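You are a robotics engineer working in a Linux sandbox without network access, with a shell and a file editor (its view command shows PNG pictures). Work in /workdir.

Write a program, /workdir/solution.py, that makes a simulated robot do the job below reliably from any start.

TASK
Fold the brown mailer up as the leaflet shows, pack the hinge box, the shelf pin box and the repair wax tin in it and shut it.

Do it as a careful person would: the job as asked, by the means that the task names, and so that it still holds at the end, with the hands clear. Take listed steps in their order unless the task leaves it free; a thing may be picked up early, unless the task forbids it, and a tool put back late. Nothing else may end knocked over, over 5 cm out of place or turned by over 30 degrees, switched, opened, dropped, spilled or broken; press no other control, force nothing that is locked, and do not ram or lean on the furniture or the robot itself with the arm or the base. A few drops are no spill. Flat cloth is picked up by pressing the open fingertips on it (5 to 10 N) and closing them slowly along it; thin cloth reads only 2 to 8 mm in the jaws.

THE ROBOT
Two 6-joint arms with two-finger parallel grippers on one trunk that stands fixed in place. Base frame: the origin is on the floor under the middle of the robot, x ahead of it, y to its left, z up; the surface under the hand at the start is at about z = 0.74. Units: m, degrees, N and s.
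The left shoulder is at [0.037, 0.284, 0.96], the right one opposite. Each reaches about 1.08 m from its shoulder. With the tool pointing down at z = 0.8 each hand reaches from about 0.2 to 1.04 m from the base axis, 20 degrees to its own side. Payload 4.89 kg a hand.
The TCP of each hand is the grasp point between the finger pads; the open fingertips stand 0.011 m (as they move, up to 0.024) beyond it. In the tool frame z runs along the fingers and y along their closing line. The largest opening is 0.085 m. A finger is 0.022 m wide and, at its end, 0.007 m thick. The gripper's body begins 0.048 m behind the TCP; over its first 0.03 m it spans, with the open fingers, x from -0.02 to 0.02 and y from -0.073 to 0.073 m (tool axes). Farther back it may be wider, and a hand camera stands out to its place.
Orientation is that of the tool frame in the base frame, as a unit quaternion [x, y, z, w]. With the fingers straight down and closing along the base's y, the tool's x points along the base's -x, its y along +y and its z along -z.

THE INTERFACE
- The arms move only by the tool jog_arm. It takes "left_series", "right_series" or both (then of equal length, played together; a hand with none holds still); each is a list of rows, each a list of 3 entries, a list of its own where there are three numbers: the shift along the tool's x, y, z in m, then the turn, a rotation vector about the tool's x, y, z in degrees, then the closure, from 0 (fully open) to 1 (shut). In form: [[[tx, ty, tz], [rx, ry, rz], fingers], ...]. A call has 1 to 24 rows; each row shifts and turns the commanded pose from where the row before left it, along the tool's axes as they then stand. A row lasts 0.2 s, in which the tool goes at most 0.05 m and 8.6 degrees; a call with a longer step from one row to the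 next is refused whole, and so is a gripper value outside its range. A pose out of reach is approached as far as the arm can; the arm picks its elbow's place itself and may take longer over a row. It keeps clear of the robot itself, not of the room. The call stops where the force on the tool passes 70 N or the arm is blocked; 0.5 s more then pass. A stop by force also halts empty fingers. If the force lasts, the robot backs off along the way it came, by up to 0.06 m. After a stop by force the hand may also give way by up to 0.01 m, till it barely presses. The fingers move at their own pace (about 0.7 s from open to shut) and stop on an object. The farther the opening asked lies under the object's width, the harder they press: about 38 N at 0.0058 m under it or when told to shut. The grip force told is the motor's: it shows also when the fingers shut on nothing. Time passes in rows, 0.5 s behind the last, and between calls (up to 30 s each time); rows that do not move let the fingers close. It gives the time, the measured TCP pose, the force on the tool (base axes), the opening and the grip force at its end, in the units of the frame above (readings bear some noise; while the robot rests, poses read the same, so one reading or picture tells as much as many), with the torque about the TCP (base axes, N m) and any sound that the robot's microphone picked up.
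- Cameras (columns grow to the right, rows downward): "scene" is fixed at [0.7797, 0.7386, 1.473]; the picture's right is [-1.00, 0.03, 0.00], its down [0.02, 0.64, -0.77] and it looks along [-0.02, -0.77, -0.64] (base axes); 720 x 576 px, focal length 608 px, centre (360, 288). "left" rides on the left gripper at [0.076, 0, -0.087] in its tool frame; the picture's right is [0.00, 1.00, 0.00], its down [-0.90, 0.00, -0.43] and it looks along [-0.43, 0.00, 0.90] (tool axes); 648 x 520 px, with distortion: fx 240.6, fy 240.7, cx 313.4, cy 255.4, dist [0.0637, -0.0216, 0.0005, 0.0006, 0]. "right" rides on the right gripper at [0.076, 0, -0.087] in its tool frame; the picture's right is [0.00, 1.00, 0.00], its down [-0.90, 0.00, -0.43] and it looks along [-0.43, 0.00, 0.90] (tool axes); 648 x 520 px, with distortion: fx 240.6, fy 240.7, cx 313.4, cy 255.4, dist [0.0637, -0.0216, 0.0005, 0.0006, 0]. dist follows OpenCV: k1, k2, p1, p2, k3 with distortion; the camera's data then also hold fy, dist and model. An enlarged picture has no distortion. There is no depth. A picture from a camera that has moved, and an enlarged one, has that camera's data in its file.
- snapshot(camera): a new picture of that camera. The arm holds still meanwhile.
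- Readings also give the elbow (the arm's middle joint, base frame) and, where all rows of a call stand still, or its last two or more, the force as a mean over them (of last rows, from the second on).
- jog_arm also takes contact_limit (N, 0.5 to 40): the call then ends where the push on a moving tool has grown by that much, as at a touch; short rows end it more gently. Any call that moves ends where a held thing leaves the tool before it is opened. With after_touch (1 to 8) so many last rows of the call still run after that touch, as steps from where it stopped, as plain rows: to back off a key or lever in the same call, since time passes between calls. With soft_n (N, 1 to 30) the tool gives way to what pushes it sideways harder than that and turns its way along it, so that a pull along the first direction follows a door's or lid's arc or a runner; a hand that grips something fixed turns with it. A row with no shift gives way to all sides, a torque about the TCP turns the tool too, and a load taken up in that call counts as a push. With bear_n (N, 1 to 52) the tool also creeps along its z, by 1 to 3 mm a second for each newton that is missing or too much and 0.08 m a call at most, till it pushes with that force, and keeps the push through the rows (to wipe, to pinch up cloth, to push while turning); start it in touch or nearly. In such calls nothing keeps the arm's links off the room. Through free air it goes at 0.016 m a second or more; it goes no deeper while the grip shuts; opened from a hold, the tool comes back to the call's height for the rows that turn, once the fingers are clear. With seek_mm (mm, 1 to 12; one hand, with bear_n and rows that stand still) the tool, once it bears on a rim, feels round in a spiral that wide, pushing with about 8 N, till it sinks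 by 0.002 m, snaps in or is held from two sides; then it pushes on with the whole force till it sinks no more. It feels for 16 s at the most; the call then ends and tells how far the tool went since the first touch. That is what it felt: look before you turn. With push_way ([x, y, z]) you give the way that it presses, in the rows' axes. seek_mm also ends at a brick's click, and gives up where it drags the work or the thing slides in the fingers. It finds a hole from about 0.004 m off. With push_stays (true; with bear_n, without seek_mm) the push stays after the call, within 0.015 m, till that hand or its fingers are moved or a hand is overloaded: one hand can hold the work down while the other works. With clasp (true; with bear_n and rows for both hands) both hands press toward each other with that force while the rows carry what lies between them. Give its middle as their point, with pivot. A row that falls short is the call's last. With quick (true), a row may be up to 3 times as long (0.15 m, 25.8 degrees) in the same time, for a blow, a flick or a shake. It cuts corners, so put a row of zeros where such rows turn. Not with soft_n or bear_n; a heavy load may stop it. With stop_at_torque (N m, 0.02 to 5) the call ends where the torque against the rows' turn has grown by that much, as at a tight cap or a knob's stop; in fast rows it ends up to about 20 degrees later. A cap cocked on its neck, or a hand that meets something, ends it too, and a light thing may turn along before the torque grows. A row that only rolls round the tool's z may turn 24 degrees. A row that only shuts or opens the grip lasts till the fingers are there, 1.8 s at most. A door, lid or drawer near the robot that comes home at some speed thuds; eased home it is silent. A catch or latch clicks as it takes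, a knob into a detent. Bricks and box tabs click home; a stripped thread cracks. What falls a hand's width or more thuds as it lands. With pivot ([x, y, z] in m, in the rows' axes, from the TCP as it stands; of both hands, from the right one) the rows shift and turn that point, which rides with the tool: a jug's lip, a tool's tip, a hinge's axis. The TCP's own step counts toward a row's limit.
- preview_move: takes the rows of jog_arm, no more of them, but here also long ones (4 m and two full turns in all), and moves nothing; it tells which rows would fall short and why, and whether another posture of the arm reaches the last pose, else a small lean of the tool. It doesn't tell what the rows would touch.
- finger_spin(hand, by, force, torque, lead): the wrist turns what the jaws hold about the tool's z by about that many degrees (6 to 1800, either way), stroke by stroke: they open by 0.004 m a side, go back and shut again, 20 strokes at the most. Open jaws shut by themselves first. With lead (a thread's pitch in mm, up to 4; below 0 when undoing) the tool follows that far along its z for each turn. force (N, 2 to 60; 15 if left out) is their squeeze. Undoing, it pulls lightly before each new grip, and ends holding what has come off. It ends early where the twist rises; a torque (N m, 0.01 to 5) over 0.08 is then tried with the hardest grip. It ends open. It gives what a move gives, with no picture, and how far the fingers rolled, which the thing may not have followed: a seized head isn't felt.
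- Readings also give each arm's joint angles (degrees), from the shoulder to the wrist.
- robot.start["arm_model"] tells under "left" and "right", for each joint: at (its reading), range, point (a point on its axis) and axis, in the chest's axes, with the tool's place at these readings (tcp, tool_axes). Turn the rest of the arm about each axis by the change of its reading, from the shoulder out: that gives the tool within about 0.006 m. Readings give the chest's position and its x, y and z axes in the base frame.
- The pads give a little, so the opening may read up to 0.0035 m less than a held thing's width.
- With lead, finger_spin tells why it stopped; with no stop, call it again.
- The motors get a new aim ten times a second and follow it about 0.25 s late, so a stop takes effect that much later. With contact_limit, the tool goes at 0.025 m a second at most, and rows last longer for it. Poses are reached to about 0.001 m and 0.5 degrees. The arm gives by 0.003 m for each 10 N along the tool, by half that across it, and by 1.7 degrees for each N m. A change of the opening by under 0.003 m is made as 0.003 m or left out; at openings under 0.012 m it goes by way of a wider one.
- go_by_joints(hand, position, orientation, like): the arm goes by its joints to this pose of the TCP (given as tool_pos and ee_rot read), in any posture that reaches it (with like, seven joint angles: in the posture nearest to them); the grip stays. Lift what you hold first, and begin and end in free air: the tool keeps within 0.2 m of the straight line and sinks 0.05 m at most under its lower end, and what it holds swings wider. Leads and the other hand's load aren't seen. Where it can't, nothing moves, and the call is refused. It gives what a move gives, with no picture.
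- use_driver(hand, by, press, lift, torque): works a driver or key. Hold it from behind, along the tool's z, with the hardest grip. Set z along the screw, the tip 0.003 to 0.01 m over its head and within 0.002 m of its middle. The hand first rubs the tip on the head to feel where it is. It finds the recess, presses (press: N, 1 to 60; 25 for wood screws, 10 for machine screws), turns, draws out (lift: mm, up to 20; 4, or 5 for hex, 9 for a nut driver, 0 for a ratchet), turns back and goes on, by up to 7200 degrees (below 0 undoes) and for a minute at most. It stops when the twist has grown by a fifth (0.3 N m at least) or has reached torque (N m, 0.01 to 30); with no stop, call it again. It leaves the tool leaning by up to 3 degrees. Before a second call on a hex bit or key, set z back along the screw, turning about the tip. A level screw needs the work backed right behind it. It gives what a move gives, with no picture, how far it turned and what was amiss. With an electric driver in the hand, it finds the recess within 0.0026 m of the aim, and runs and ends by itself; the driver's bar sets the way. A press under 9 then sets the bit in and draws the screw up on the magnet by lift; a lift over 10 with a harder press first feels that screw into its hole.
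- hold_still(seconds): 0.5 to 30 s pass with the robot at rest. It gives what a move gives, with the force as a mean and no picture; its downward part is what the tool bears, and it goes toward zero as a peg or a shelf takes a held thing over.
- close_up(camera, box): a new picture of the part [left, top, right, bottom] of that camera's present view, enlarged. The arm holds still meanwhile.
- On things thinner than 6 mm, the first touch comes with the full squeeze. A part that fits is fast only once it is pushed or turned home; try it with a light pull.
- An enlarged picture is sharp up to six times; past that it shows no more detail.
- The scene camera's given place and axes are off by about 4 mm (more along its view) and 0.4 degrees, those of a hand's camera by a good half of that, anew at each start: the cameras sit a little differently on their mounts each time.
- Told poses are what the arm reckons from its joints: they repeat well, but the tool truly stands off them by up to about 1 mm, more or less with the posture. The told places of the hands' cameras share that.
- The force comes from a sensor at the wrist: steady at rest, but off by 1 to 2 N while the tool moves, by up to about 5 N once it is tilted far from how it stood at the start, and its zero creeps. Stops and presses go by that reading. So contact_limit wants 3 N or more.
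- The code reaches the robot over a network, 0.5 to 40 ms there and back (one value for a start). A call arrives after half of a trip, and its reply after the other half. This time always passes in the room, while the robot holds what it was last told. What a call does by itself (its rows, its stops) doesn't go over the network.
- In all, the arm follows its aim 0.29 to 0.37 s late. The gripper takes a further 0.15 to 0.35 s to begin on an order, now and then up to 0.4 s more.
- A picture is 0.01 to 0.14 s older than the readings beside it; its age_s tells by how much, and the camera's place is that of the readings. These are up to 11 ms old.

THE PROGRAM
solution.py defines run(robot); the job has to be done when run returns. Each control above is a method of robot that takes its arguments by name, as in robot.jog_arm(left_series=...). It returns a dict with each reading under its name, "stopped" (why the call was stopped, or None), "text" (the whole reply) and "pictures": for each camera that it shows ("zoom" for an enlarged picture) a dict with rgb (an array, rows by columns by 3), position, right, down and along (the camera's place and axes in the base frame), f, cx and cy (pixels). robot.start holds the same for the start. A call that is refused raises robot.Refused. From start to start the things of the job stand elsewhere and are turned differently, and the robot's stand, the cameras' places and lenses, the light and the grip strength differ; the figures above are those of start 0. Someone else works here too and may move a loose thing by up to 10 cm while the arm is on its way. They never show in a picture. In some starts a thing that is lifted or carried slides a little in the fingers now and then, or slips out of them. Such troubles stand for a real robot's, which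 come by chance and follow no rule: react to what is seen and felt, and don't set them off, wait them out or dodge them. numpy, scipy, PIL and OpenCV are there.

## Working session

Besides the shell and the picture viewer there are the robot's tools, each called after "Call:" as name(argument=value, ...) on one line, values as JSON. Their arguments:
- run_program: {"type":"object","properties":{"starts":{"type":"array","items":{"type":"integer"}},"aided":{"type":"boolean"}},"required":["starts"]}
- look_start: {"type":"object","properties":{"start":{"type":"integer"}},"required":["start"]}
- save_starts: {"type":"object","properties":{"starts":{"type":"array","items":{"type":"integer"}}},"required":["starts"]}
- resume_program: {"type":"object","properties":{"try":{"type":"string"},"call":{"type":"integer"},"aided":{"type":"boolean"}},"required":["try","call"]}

Start 0 reads:
t: 0.0
left_tool_pos: [0.6365, 0.1869, 1.0068]
left_ee_rot: [0.0, 1.0, 0.0, 0.0]
left_contact_force: [0.0, 0.0, 0.0]
left_moment: [0.0, 0.0, 0.0]
left_width: 0.0853
left_grip_force: 0.0
left_joint angles: [9.6, 18.2, 0.0, 88.9, 107.0, 90.0, 9.6]
left_elbow: [0.1891, 0.3911, 1.364]
right_tool_pos: [0.619, -0.4527, 1.0614]
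right_ee_rot: [0.001, 1.0, 0.0, 0.0]
right_contact_force: [0.0, 0.0, 0.0]
right_moment: [0.0, 0.0, 0.0]
right_width: 0.0853
right_grip_force: 0.0
right_joint angles: [-17.2, 8.0, 0.0, 93.4, 101.4, 90.0, -17.2]
right_elbow: [0.119, -0.4311, 1.3809]
chest position: [-0.0001, -0.0, 0.9599]
chest axes: [[1.0, 0.0, 0.0], [0.0, 1.0, 0.0], [0.0, 0.0, 1.0]]
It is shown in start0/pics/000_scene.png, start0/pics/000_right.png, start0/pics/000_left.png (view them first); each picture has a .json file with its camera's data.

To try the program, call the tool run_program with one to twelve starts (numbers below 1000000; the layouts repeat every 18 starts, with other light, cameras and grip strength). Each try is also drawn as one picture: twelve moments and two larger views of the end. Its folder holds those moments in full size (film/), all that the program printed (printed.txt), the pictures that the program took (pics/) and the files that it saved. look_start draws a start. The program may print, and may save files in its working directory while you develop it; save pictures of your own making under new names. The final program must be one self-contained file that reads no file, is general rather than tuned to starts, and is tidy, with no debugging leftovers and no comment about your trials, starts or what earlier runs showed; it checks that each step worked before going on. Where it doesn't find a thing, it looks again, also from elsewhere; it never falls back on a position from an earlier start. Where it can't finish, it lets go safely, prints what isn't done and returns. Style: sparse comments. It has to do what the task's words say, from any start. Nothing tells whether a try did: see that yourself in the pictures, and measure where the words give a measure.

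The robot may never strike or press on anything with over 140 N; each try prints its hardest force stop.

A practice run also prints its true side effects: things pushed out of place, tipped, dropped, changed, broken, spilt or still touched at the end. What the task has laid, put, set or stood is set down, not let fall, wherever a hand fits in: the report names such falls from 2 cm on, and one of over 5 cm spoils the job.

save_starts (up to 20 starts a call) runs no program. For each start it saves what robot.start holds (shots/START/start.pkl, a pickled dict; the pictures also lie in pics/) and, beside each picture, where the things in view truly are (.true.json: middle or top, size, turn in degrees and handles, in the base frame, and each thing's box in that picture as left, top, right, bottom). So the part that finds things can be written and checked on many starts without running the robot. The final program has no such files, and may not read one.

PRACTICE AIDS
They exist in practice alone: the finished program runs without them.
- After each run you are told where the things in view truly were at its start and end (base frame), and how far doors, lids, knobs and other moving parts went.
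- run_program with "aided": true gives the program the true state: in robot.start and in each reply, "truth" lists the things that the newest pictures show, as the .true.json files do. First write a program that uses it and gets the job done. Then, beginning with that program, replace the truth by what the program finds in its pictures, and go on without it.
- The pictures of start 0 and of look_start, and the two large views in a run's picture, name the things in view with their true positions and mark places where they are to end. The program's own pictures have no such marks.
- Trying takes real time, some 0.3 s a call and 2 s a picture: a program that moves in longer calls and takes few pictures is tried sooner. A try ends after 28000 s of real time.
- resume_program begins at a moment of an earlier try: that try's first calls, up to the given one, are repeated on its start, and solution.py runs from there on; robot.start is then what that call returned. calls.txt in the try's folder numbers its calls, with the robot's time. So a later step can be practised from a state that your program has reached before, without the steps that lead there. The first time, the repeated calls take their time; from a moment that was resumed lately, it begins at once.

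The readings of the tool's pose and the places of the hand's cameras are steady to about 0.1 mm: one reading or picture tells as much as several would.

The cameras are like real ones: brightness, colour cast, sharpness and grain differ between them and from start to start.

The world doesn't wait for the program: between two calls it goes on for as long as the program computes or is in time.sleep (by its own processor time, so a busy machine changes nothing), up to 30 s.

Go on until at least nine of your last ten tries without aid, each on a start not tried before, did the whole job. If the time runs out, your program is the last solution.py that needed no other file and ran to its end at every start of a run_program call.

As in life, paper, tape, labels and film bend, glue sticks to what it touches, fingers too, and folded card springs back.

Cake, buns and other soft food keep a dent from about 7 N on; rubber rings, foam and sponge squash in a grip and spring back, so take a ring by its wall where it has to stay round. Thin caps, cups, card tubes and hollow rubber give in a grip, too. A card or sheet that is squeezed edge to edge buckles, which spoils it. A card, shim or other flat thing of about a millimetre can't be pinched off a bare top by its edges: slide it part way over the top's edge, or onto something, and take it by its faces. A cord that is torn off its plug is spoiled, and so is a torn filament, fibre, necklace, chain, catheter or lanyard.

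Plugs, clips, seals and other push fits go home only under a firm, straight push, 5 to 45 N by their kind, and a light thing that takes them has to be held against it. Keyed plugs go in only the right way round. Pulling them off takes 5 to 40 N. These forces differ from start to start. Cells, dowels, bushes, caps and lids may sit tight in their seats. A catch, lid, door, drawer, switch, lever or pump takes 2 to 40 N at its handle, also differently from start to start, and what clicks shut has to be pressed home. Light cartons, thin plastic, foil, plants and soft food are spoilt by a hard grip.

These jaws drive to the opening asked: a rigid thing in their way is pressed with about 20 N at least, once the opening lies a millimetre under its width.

```bash
cd /workdir; ls -laR . | head -50; cat start0/pics/*.json; nproc; free -g; python3 -V
```

```text
.:
total 16
drwxr-xr-x  4 agent agent 4096 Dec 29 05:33 .
drwxr-xr-x 22 root  root  4096 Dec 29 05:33 ..
drwxr-xr-x  2 agent agent 4096 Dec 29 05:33 pics
drwxr-xr-x  3 agent agent 4096 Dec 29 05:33 start0

./pics:
total 8
drwxr-xr-x 2 agent agent 4096 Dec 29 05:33 .
drwxr-xr-x 4 agent agent 4096 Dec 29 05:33 ..

./start0:
total 12
drwxr-xr-x 3 agent agent 4096 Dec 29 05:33 .
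drwxr-xr-x 4 agent agent 4096 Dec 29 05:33 ..
drwxr-xr-x 2 agent agent 4096 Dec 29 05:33 pics

./start0/pics:
total 1432
drwxr-xr-x 2 agent agent   4096 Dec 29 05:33 .
drwxr-xr-x 3 agent agent   4096 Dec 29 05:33 ..
-rw-r--r-- 1 agent agent    274 Jan  1  1970 000_left.json
-rw-r--r-- 1 agent agent 517773 Jan  1  1970 000_left.png
-rw-r--r-- 1 agent agent    276 Jan  1  1970 000_right.json
-rw-r--r-- 1 agent agent 399084 Jan  1  1970 000_right.png
-rw-r--r-- 1 agent agent    197 Jan  1  1970 000_scene.json
-rw-r--r-- 1 agent agent 523238 Jan  1  1970 000_scene.png
{"position": [0.5601, 0.1856, 1.0947], "right": [0.0003, 1.0, -0.0011], "down": [0.9029, 0.0002, 0.4297], "along": [0.4297, -0.0011, -0.9029], "f": 240.6, "cx": 313.4, "cy": 255.4, "fy": 240.7, "dist": [0.0637, -0.0216, 0.0005, 0.0006, 0], "model": "radial", "age_s": 0.098}{"position": [0.5433, -0.4525, 1.1485], "right": [0.0012, 1.0, -0.0006], "down": [0.9029, -0.0008, 0.4298], "along": [0.4298, -0.0011, -0.9029], "f": 240.6, "cx": 313.4, "cy": 255.4, "fy": 240.7, "dist": [0.0637, -0.0216, 0.0005, 0.0006, 0], "model": "radial", "age_s": 0.099}{"position": [0.7797, 0.7386, 1.473], "right": [-0.9996, 0.0266, 0.0], "down": [0.0169, 0.6357, -0.7717], "along": [-0.0206, -0.7715, -0.6359], "f": 607.7, "cx": 360.0, "cy": 288.0, "age_s": 0.092}2
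               total        used        free      shared  buff/cache   available
Mem:               3           0           3           0           0           3
Swap:              0           0           0
Python 3.13.15
```

View /workdir/start0/pics/000_scene.png

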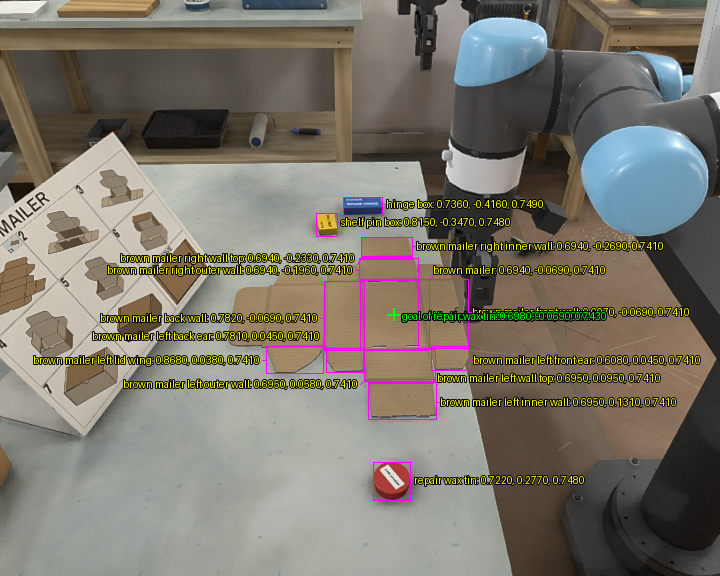

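View /workdir/start0/pics/000_left.png

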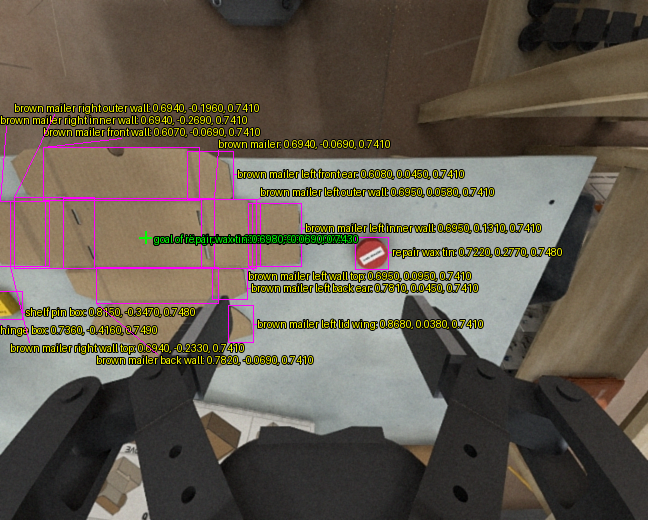

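View /workdir/start0/pics/000_right.png

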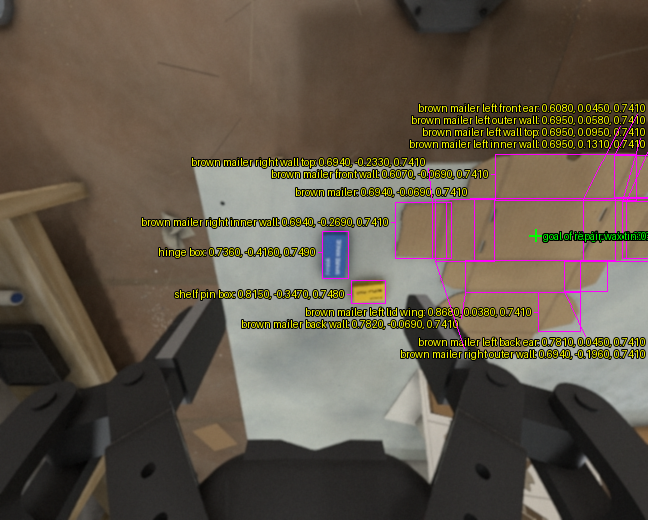

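Call:
save_starts(starts=[0,1,2,3,4,5,6,7,8,9,10,11,12,13,14,15,16,17])

```text
shots/0: start.pkl, pics/000_scene.true.json, pics/000_right.true.json, pics/000_left.true.json
shots/1: start.pkl, pics/000_scene.true.json, pics/000_right.true.json, pics/000_left.true.json
shots/2: start.pkl, pics/000_scene.true.json, pics/000_right.true.json, pics/000_left.true.json
shots/3: start.pkl, pics/000_scene.true.json, pics/000_right.true.json, pics/000_left.true.json
shots/4: start.pkl, pics/000_scene.true.json, pics/000_right.true.json, pics/000_left.true.json
shots/5: start.pkl, pics/000_scene.true.json, pics/000_right.true.json, pics/000_left.true.json
shots/6: start.pkl, pics/000_scene.true.json, pics/000_right.true.json, pics/000_left.true.json
shots/7: start.pkl, pics/000_scene.true.json, pics/000_right.true.json, pics/000_left.true.json
shots/8: start.pkl, pics/000_scene.true.json, pics/000_right.true.json, pics/000_left.true.json
shots/9: start.pkl, pics/000_scene.true.json, pics/000_right.true.json, pics/000_left.true.json
shots/10: start.pkl, pics/000_scene.true.json, pics/000_right.true.json, pics/000_left.true.json
shots/11: start.pkl, pics/000_scene.true.json, pics/000_right.true.json, pics/000_left.true.json
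shots/12: start.pkl, pics/000_scene.true.json, pics/000_right.true.json, pics/000_left.true.json
shots/13: start.pkl, pics/000_scene.true.json, pics/000_right.true.json, pics/000_left.true.json
shots/14: start.pkl, pics/000_scene.true.json, pics/000_right.true.json, pics/000_left.true.json
shots/15: start.pkl, pics/000_scene.true.json, pics/000_right.true.json, pics/000_left.true.json
shots/16: start.pkl, pics/000_scene.true.json, pics/000_right.true.json, pics/000_left.true.json
shots/17: start.pkl, pics/000_scene.true.json, pics/000_right.true.json, pics/000_left.true.json
```

```bash
cd /workdir; ls shots/0/pics; python3 - <<'E'
import json,pickle
d=json.load(open('shots/0/pics/000_scene.true.json'))
if isinstance(d,dict):
    for k,v in d.items():
        if isinstance(v,list):
            print(k)
            for x in v: print('  ',x)
        else: print(k,v)
else:
    for x in d: print(x)
s=pickle.load(open('shots/0/start.pkl','rb'))
for k,v in s.items():
    if k!='pictures': print(k,':',v)
E
pip list 2>/dev/null
```

```text
000_left.json
000_left.png
000_left.true.json
000_right.json
000_right.png
000_right.true.json
000_scene.json
000_scene.png
000_scene.true.json
time_s 0.0
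things
   {'name': 'brown mailer', 'centre': [0.694, -0.069, 0.741], 'size': [0.186, 0.108, 0.003], 'yaw': -90.0, 'tilt': 0, 'foot_top_z': [0.74, 0.743], 'box': [360, 279, 429, 350]}
   {'name': 'hinge box', 'centre': [0.736, -0.416, 0.749], 'size': [0.085, 0.042, 0.019], 'yaw': -179.0, 'tilt': 0, 'foot_top_z': [0.74, 0.759], 'box': [343, 197, 382, 215]}
   {'name': 'brown mailer inside', 'top': [0.698, -0.069, 0.743], 'size': [0.142, 0.081], 'yaw': -90.0}
   {'name': 'shelf pin box', 'centre': [0.815, -0.347, 0.748], 'size': [0.06, 0.038, 0.017], 'yaw': -83.0, 'tilt': 0, 'foot_top_z': [0.74, 0.757], 'box': [316, 213, 337, 236]}
   {'name': 'repair wax tin', 'centre': [0.722, 0.277, 0.748], 'size': [0.049, 0.049, 0.017], 'yaw': -57.0, 'tilt': 0, 'foot_top_z': [0.74, 0.757], 'box': [373, 462, 410, 500]}
   {'name': 'brown mailer left inner wall', 'centre': [0.695, 0.131, 0.741], 'handles': [[0.695, 0.156, 0.741]], 'moves': 'turns', 'axis': [1.0, 0.0, 0.0], 'pivot': [0.695, 0.098, 0.741], 'now': 0.0, 'shut_open': [90.0, 0.0], 'box': [368, 382, 436, 419]}
   {'name': 'brown mailer left wall top', 'centre': [0.695, 0.095, 0.741], 'moves': 'turns', 'axis': [1.0, 0.0, 0.0], 'pivot': [0.695, 0.091, 0.741], 'now': 0.0, 'shut_open': [90.0, 0.0], 'box': [368, 379, 433, 383]}
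   {'name': 'brown mailer left outer wall', 'centre': [0.695, 0.058, 0.741], 'moves': 'turns', 'axis': [1.0, 0.0, 0.0], 'pivot': [0.694, 0.024, 0.741], 'now': -0.0, 'shut_open': [90.0, 0.0], 'box': [364, 349, 435, 381]}
   {'name': 'brown mailer left front ear', 'centre': [0.608, 0.045, 0.741], 'handles': [[0.612, 0.063, 0.741]], 'moves': 'turns', 'axis': [1.0, 0.0, 0.0], 'pivot': [0.606, 0.021, 0.741], 'now': -0.0, 'shut_open': [90.0, 0.0], 'box': [431, 346, 469, 370]}
   {'name': 'brown mailer left back ear', 'centre': [0.781, 0.045, 0.741], 'handles': [[0.777, 0.063, 0.741]], 'moves': 'turns', 'axis': [1.0, 0.0, 0.0], 'pivot': [0.783, 0.021, 0.741], 'now': 0.0, 'shut_open': [90.0, 0.0], 'box': [326, 348, 363, 372]}
   {'name': 'brown mailer front wall', 'centre': [0.607, -0.069, 0.741], 'moves': 'turns', 'axis': [0.0, 1.0, 0.0], 'pivot': [0.64, -0.069, 0.741], 'now': -0.0, 'shut_open': [90.0, 0.0], 'box': [418, 279, 468, 348]}
   {'name': 'brown mailer right inner wall', 'centre': [0.694, -0.269, 0.741], 'handles': [[0.694, -0.295, 0.741]], 'moves': 'turns', 'axis': [-1.0, 0.0, 0.0], 'pivot': [0.694, -0.236, 0.741], 'now': 0.0, 'shut_open': [90.0, 0.0], 'box': [361, 237, 412, 257]}
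   {'name': 'brown mailer left lid wing', 'centre': [0.868, 0.038, 0.741], 'handles': [[0.878, 0.063, 0.741]], 'moves': 'turns', 'axis': [1.0, 0.0, 0.0], 'pivot': [0.866, 0.013, 0.741], 'now': 0.0, 'shut_open': [90.0, 0.0], 'box': [266, 346, 323, 373]}
   {'name': 'brown mailer right wall top', 'centre': [0.694, -0.233, 0.741], 'moves': 'turns', 'axis': [-1.0, 0.0, 0.0], 'pivot': [0.694, -0.229, 0.741], 'now': 0.0, 'shut_open': [90.0, 0.0], 'box': [361, 256, 412, 259]}
   {'name': 'brown mailer back wall', 'centre': [0.782, -0.069, 0.741], 'moves': 'turns', 'axis': [0.0, -1.0, 0.0], 'pivot': [0.748, -0.069, 0.741], 'now': -0.0, 'shut_open': [90.0, 0.0], 'box': [324, 281, 364, 350]}
   {'name': 'brown mailer right outer wall', 'centre': [0.694, -0.196, 0.741], 'moves': 'turns', 'axis': [-1.0, 0.0, 0.0], 'pivot': [0.694, -0.162, 0.741], 'now': -0.0, 'shut_open': [90.0, 0.0], 'box': [359, 258, 418, 280]}
stopped : None
text : t: 0.0
left_tool_pos: [0.6365, 0.1869, 1.0068]
left_ee_rot: [0.0, 1.0, 0.0, 0.0]
left_contact_force: [0.0, 0.0, 0.0]
left_moment: [0.0, 0.0, 0.0]
left_width: 0.0853
left_grip_force: 0.0
left_joint angles: [9.6, 18.2, 0.0, 88.9, 107.0, 90.0, 9.6]
left_elbow: [0.1891, 0.3911, 1.364]
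right_tool_pos: [0.619, -0.4527, 1.0614]
right_ee_rot: [0.001, 1.0, 0.0, 0.0]
right_contact_force: [0.0, 0.0, 0.0]
right_moment: [0.0, 0.0, 0.0]
right_width: 0.0853
right_grip_force: 0.0
right_joint angles: [-17.2, 8.0, 0.0, 93.4, 101.4, 90.0, -17.2]
right_elbow: [0.119, -0.4311, 1.3809]
chest position: [-0.0001, -0.0, 0.9599]
chest axes: [[1.0, 0.0, 0.0], [0.0, 1.0, 0.0], [0.0, 0.0, 1.0]]
t : 0.0
left_tool_pos : [0.6365, 0.1869, 1.0068]
left_ee_rot : [0.0, 1.0, 0.0, 0.0]
left_contact_force : [0.0, 0.0, 0.0]
left_moment : [0.0, 0.0, 0.0]
left_width : 0.0853
left_grip_force : 0.0
left_joint angles : [9.6, 18.2, 0.0, 88.9, 107.0, 90.0, 9.6]
left_elbow : [0.1891, 0.3911, 1.364]
right_tool_pos : [0.619, -0.4527, 1.0614]
right_ee_rot : [0.001, 1.0, 0.0, 0.0]
right_contact_force : [0.0, 0.0, 0.0]
right_moment : [0.0, 0.0, 0.0]
right_width : 0.0853
right_grip_force : 0.0
right_joint angles : [-17.2, 8.0, 0.0, 93.4, 101.4, 90.0, -17.2]
right_elbow : [0.119, -0.4311, 1.3809]
chest position : [-0.0001, -0.0, 0.9599]
chest axes : [[1.0, 0.0, 0.0], [0.0, 1.0, 0.0], [0.0, 0.0, 1.0]]
arm_model : {'left': {'at': [9.56, 18.16, 0.0, 88.88, 107.04, 89.99, 9.56], 'range': [[-170.0, 170.0], [-95.0, 112.0], [0.0, 0.0], [2.0, 164.0], [-66.0, 273.0], [-170.0, 170.0], [-175.0, 175.0]], 'point': [[0.06, 0.42, 0.0], [0.0371, 0.2839, 0.0], [0.0371, 0.2839, 0.0], [0.1895, 0.3911, 0.4038], [0.5591, 0.3288, 0.2889], [0.538, 0.2036, 0.2889], [0.6366, 0.187, 0.1889]], 'axis': [[0.0, 0.0, -1.0], [0.1661, 0.9861, 0.0], [0.0, 0.0, 0.0], [0.1661, 0.9861, 0.0], [-0.1661, -0.9861, 0.0], [0.9861, -0.1661, -0.0001], [0.0001, 0.0001, 1.0]], 'slides': [False, False, False, False, False, False, False], 'tcp': [0.6366, 0.1869, 0.0469], 'tool_axes': [[-1.0, 0.0, 0.0001], [0.0, 1.0, -0.0001], [-0.0001, -0.0001, -1.0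]]}, 'right': {'at': [-17.21, 8.05, 0.0, 93.35, 101.41, 89.97, -17.15], 'range': [[-170.0, 170.0], [-95.0, 112.0], [0.0, 0.0], [2.0, 164.0], [-66.0, 273.0], [-170.0, 170.0], [-175.0, 175.0]], 'point': [[0.06, -0.42, 0.0], [0.1008, -0.2882, 0.0], [0.1008, -0.2882, 0.0], [0.1189, -0.4309, 0.4208], [0.486, -0.5446, 0.3433], [0.5235, -0.4233, 0.3433], [0.6191, -0.4529, 0.2433]], 'axis': [[0.0, 0.0, 1.0], [0.2959, 0.9552, 0.0], [0.0, 0.0, 0.0], [0.2959, 0.9552, 0.0], [-0.2959, -0.9552, 0.0], [-0.9552, 0.2959, -0.0002], [0.0004, 0.0005, -1.0]], 'slides': [False, False, False, False, False, False, False], 'tcp': [0.6192, -0.4528, 0.1013], 'tool_axes': [[-1.0, 0.001, -0.0004], [0.001, 1.0, 0.0005], [0.0004, 0.0005, -1.0]]}}
```

```bash
cd /workdir; python3 - <<'E'
import json,pickle
from PIL import Image
import numpy as np
for s in range(18):
    th={}
    for c in ['scene','left','right']:
        d=json.load(open(f'shots/{s}/pics/000_{c}.true.json'))
        for x in d['things']: th[x['name']]=x
    st=pickle.load(open(f'shots/{s}/start.pkl','rb'))
    print('--',s, st['left_tool_pos'], st['right_tool_pos'], st['chest position'], st['pictures']['scene']['position'])
    for k,x in th.items():
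        if 'moves' not in x: print('   ',k,x.get('centre',x.get('top')),x['size'],x['yaw'])
    print('   ',[k for k,x in th.items() if 'moves' in x and not k.startswith('brown mailer left') and not k.startswith('brown mailer right')])
ims=[Image.open(f'shots/{s}/pics/000_scene.png') for s in range(18)]
for j in range(3):
    W=Image.new('RGB',(720*3,576*2))
    for i in range(6):
        W.paste(ims[j*6+i],((i%3)*720,(i//3)*576))
    W.save(f'/tmp/m{j}.png')
E
```

```text
-- 0 [0.6365, 0.1869, 1.0068] [0.619, -0.4527, 1.0614] [-0.0001, -0.0, 0.9599] [0.7797 0.7386 1.473 ]
    brown mailer [0.694, -0.069, 0.741] [0.186, 0.108, 0.003] -90.0
    hinge box [0.736, -0.416, 0.749] [0.085, 0.042, 0.019] -179.0
    brown mailer inside [0.698, -0.069, 0.743] [0.142, 0.081] -90.0
    shelf pin box [0.815, -0.347, 0.748] [0.06, 0.038, 0.017] -83.0
    repair wax tin [0.722, 0.277, 0.748] [0.049, 0.049, 0.017] -57.0
    ['brown mailer front wall', 'brown mailer back wall']
-- 1 [0.5761, 0.1898, 0.9993] [0.6568, -0.2273, 1.0599] [0.0002, -0.0, 0.9601] [0.8493 0.8789 1.4586]
    brown mailer [0.765, 0.059, 0.741] [0.186, 0.108, 0.003] -98.0
    hinge box [0.708, -0.312, 0.749] [0.085, 0.042, 0.019] -159.0
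    brown mailer inside [0.769, 0.058, 0.743] [0.142, 0.081] -98.0
    shelf pin box [0.829, -0.246, 0.748] [0.06, 0.038, 0.017] -110.0
    repair wax tin [0.724, 0.41, 0.748] [0.049, 0.049, 0.017] -106.0
    ['brown mailer front wall']
-- 2 [0.5468, 0.1229, 1.0305] [0.599, -0.3708, 0.9887] [-0.0, 0.0, 0.96] [0.4834 0.7926 1.8954]
    brown mailer [0.748, -0.052, 0.741] [0.186, 0.108, 0.003] -65.0
    hinge box [0.771, -0.334, 0.749] [0.085, 0.042, 0.019] -112.0
    brown mailer inside [0.751, -0.05, 0.743] [0.142, 0.081] -65.0
    shelf pin box [0.884, -0.322, 0.748] [0.06, 0.038, 0.017] -120.0
    repair wax tin [0.782, 0.356, 0.748] [0.049, 0.049, 0.017] -122.0
    ['brown mailer front wall', 'brown mailer back wall']
-- 3 [0.6399, 0.2631, 1.01] [0.657, -0.2375, 1.0097] [0.0001, 0.0002, 0.96] [0.4065 1.0472 1.6123]
    brown mailer [0.765, 0.082, 0.741] [0.186, 0.108, 0.003] -56.0
    hinge box [0.722, -0.293, 0.749] [0.085, 0.042, 0.019] 91.0
    brown mailer inside [0.768, 0.085, 0.743] [0.142, 0.081] -56.0
    shelf pin box [0.833, -0.335, 0.748] [0.06, 0.038, 0.017] -65.0
    repair wax tin [0.726, 0.361, 0.748] [0.049, 0.049, 0.017] -69.0
    ['brown mailer front wall', 'brown mailer back wall']
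-- 4 [0.5565, 0.2835, 1.0399] [0.5329, -0.1749, 1.0751] [0.0, 0.0, 0.96] [0.4989 1.2162 1.5581]
    brown mailer [0.761, 0.145, 0.741] [0.186, 0.108, 0.003] -124.0
    hinge box [0.75, -0.184, 0.749] [0.085, 0.042, 0.019] 131.0
    brown mailer inside [0.765, 0.143, 0.743] [0.142, 0.081] -124.0
    shelf pin box [0.864, -0.168, 0.748] [0.06, 0.038, 0.017] -58.0
    repair wax tin [0.785, 0.487, 0.748] [0.049, 0.049, 0.017] -115.0
    ['brown mailer front wall', 'brown mailer back wall']
-- 5 [0.6091, 0.2813, 0.9857] [0.5661, -0.1804, 0.9928] [-0.0, 0.0, 0.9601] [ 0.729  -0.5373  1.6364]
    brown mailer [0.756, 0.064, 0.741] [0.186, 0.108, 0.003] -53.0
    hinge box [0.722, -0.223, 0.749] [0.085, 0.042, 0.019] -93.0
    brown mailer inside [0.759, 0.067, 0.743] [0.142, 0.081] -53.0
    shelf pin box [0.81, -0.19, 0.748] [0.06, 0.038, 0.017] -71.0
    repair wax tin [0.772, 0.451, 0.748] [0.049, 0.049, 0.017] -87.0
    ['brown mailer front wall', 'brown mailer back wall', 'brown mailer lid']
-- 6 [0.6725, 0.2961, 1.028] [0.7001, -0.3817, 1.0142] [0.0001, 0.0, 0.9599] [-0.1811  1.4438  2.2454]
    brown mailer [0.752, 0.025, 0.741] [0.186, 0.108, 0.003] -103.0
    hinge box [0.727, -0.299, 0.749] [0.085, 0.042, 0.019] -26.0
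    brown mailer inside [0.756, 0.024, 0.743] [0.142, 0.081] -103.0
    shelf pin box [0.854, -0.289, 0.748] [0.06, 0.038, 0.017] -93.0
    repair wax tin [0.772, 0.395, 0.748] [0.049, 0.049, 0.017] -70.0
    ['brown mailer front wall']
-- 7 [0.5784, 0.3071, 0.9776] [0.543, -0.1379, 1.0523] [-0.0, 0.0001, 0.9601] [ 0.4864 -0.8192  1.7554]
    brown mailer [0.767, 0.144, 0.741] [0.186, 0.108, 0.003] -121.0
    hinge box [0.675, -0.21, 0.749] [0.085, 0.042, 0.019] 158.0
    brown mailer inside [0.771, 0.142, 0.743] [0.142, 0.081] -121.0
    shelf pin box [0.803, -0.228, 0.748] [0.06, 0.038, 0.017] -110.0
    repair wax tin [0.781, 0.414, 0.748] [0.049, 0.049, 0.017] -76.0
    ['brown mailer front wall', 'brown mailer back wall']
-- 8 [0.5129, 0.2259, 1.0744] [0.6442, -0.3352, 1.0369] [-0.0003, 0.0, 0.9599] [0.5594 0.7369 1.4274]
    brown mailer [0.759, 0.026, 0.741] [0.186, 0.108, 0.003] -120.0
    hinge box [0.763, -0.322, 0.749] [0.085, 0.042, 0.019] 155.0
    brown mailer inside [0.762, 0.024, 0.743] [0.142, 0.081] -120.0
    shelf pin box [0.887, -0.273, 0.748] [0.06, 0.038, 0.017] -83.0
    repair wax tin [0.814, 0.386, 0.748] [0.049, 0.049, 0.017] -93.0
    ['brown mailer front wall']
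-- 9 [0.6311, 0.2933, 1.0751] [0.5557, -0.2186, 1.0549] [0.0, -0.0, 0.9601] [ 0.6463 -0.6468  1.5106]
    brown mailer [0.73, 0.034, 0.741] [0.186, 0.108, 0.003] -68.0
    hinge box [0.7, -0.248, 0.749] [0.085, 0.042, 0.019] 155.0
    brown mailer inside [0.734, 0.036, 0.743] [0.142, 0.081] -68.0
    shelf pin box [0.836, -0.264, 0.748] [0.06, 0.038, 0.017] -98.0
    repair wax tin [0.723, 0.375, 0.748] [0.049, 0.049, 0.017] -58.0
    ['brown mailer front wall']
-- 10 [0.6393, 0.3, 0.9909] [0.6205, -0.2269, 0.9884] [-0.0001, 0.0, 0.9599] [ 0.8347 -0.6588  1.5116]
    brown mailer [0.75, 0.065, 0.741] [0.186, 0.108, 0.003] -101.0
    hinge box [0.73, -0.24, 0.749] [0.085, 0.042, 0.019] -95.0
    brown mailer inside [0.754, 0.064, 0.743] [0.142, 0.081] -101.0
    shelf pin box [0.885, -0.269, 0.748] [0.06, 0.038, 0.017] -71.0
    repair wax tin [0.769, 0.367, 0.748] [0.049, 0.049, 0.017] -94.0
    ['brown mailer front wall']
-- 11 [0.6352, 0.2997, 1.0267] [0.6879, -0.3336, 1.0725] [0.0001, -0.0002, 0.9599] [0.7165 0.7579 1.5045]
    brown mailer [0.73, 0.019, 0.741] [0.186, 0.108, 0.003] -88.0
    hinge box [0.714, -0.334, 0.749] [0.085, 0.042, 0.019] -46.0
    brown mailer inside [0.734, 0.019, 0.743] [0.142, 0.081] -88.0
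    shelf pin box [0.849, -0.306, 0.748] [0.06, 0.038, 0.017] -106.0
    repair wax tin [0.723, 0.352, 0.748] [0.049, 0.049, 0.017] -93.0
    ['brown mailer front wall']
-- 12 [0.5686, 0.183, 1.0058] [0.6517, -0.3265, 1.0583] [-0.0001, 0.0, 0.96] [0.4069 0.7091 1.4003]
    brown mailer [0.761, -0.034, 0.741] [0.186, 0.108, 0.003] -113.0
    hinge box [0.72, -0.329, 0.749] [0.085, 0.042, 0.019] 80.0
    brown mailer inside [0.765, -0.035, 0.743] [0.142, 0.081] -113.0
    shelf pin box [0.801, -0.32, 0.748] [0.06, 0.038, 0.017] -103.0
    repair wax tin [0.784, 0.372, 0.748] [0.049, 0.049, 0.017] -115.0
    ['brown mailer front wall']
-- 13 [0.6226, 0.1981, 0.997] [0.6521, -0.446, 1.0127] [-0.0002, 0.0, 0.9599] [0.5853 0.5819 1.5193]
    brown mailer [0.763, -0.03, 0.741] [0.186, 0.108, 0.003] -125.0
    hinge box [0.715, -0.341, 0.749] [0.085, 0.042, 0.019] -145.0
    brown mailer inside [0.767, -0.032, 0.743] [0.142, 0.081] -125.0
    shelf pin box [0.816, -0.347, 0.748] [0.06, 0.038, 0.017] -78.0
    repair wax tin [0.757, 0.265, 0.748] [0.049, 0.049, 0.017] -56.0
    ['brown mailer front wall']
-- 14 [0.5606, 0.2112, 0.986] [0.6808, -0.3859, 0.9925] [-0.0001, -0.0001, 0.9601] [0.9187 0.8226 1.4449]
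    brown mailer [0.766, -0.057, 0.741] [0.186, 0.108, 0.003] -76.0
    hinge box [0.673, -0.356, 0.749] [0.085, 0.042, 0.019] -101.0
    brown mailer inside [0.77, -0.056, 0.743] [0.142, 0.081] -76.0
    shelf pin box [0.82, -0.344, 0.748] [0.06, 0.038, 0.017] -92.0
    repair wax tin [0.739, 0.365, 0.748] [0.049, 0.049, 0.017] -58.0
    ['brown mailer front wall']
-- 15 [0.5807, 0.3618, 1.0102] [0.5892, -0.1345, 1.0763] [0.0001, -0.0001, 0.96] [0.6633 0.8487 1.5197]
    brown mailer [0.745, 0.177, 0.741] [0.186, 0.108, 0.003] -86.0
    hinge box [0.71, -0.186, 0.749] [0.085, 0.042, 0.019] 33.0
    brown mailer inside [0.749, 0.177, 0.743] [0.142, 0.081] -86.0
    shelf pin box [0.847, -0.217, 0.748] [0.06, 0.038, 0.017] -115.0
    repair wax tin [0.744, 0.463, 0.748] [0.049, 0.049, 0.017] -105.0
    ['brown mailer front wall', 'brown mailer back wall']
-- 16 [0.5269, 0.3514, 1.0586] [0.5385, -0.1562, 0.9978] [-0.0, -0.0002, 0.9599] [ 0.5925 -0.5283  1.6097]
    brown mailer [0.804, 0.219, 0.741] [0.186, 0.108, 0.003] -37.0
    hinge box [0.721, -0.233, 0.749] [0.085, 0.042, 0.019] -145.0
    brown mailer inside [0.806, 0.223, 0.743] [0.142, 0.081] -37.0
    shelf pin box [0.876, -0.173, 0.748] [0.06, 0.038, 0.017] -84.0
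    repair wax tin [0.789, 0.508, 0.748] [0.049, 0.049, 0.017] -94.0
    ['brown mailer front wall']
-- 17 [0.565, 0.3585, 1.0606] [0.6523, -0.2821, 0.9781] [-0.0, 0.0001, 0.9601] [0.1668 1.0445 1.5708]
    brown mailer [0.752, 0.131, 0.741] [0.186, 0.108, 0.003] -105.0
    hinge box [0.722, -0.279, 0.749] [0.085, 0.042, 0.019] -173.0
    brown mailer inside [0.756, 0.13, 0.743] [0.142, 0.081] -105.0
    shelf pin box [0.852, -0.197, 0.748] [0.06, 0.038, 0.017] -90.0
    repair wax tin [0.719, 0.46, 0.748] [0.049, 0.049, 0.017] -86.0
    ['brown mailer front wall']
```

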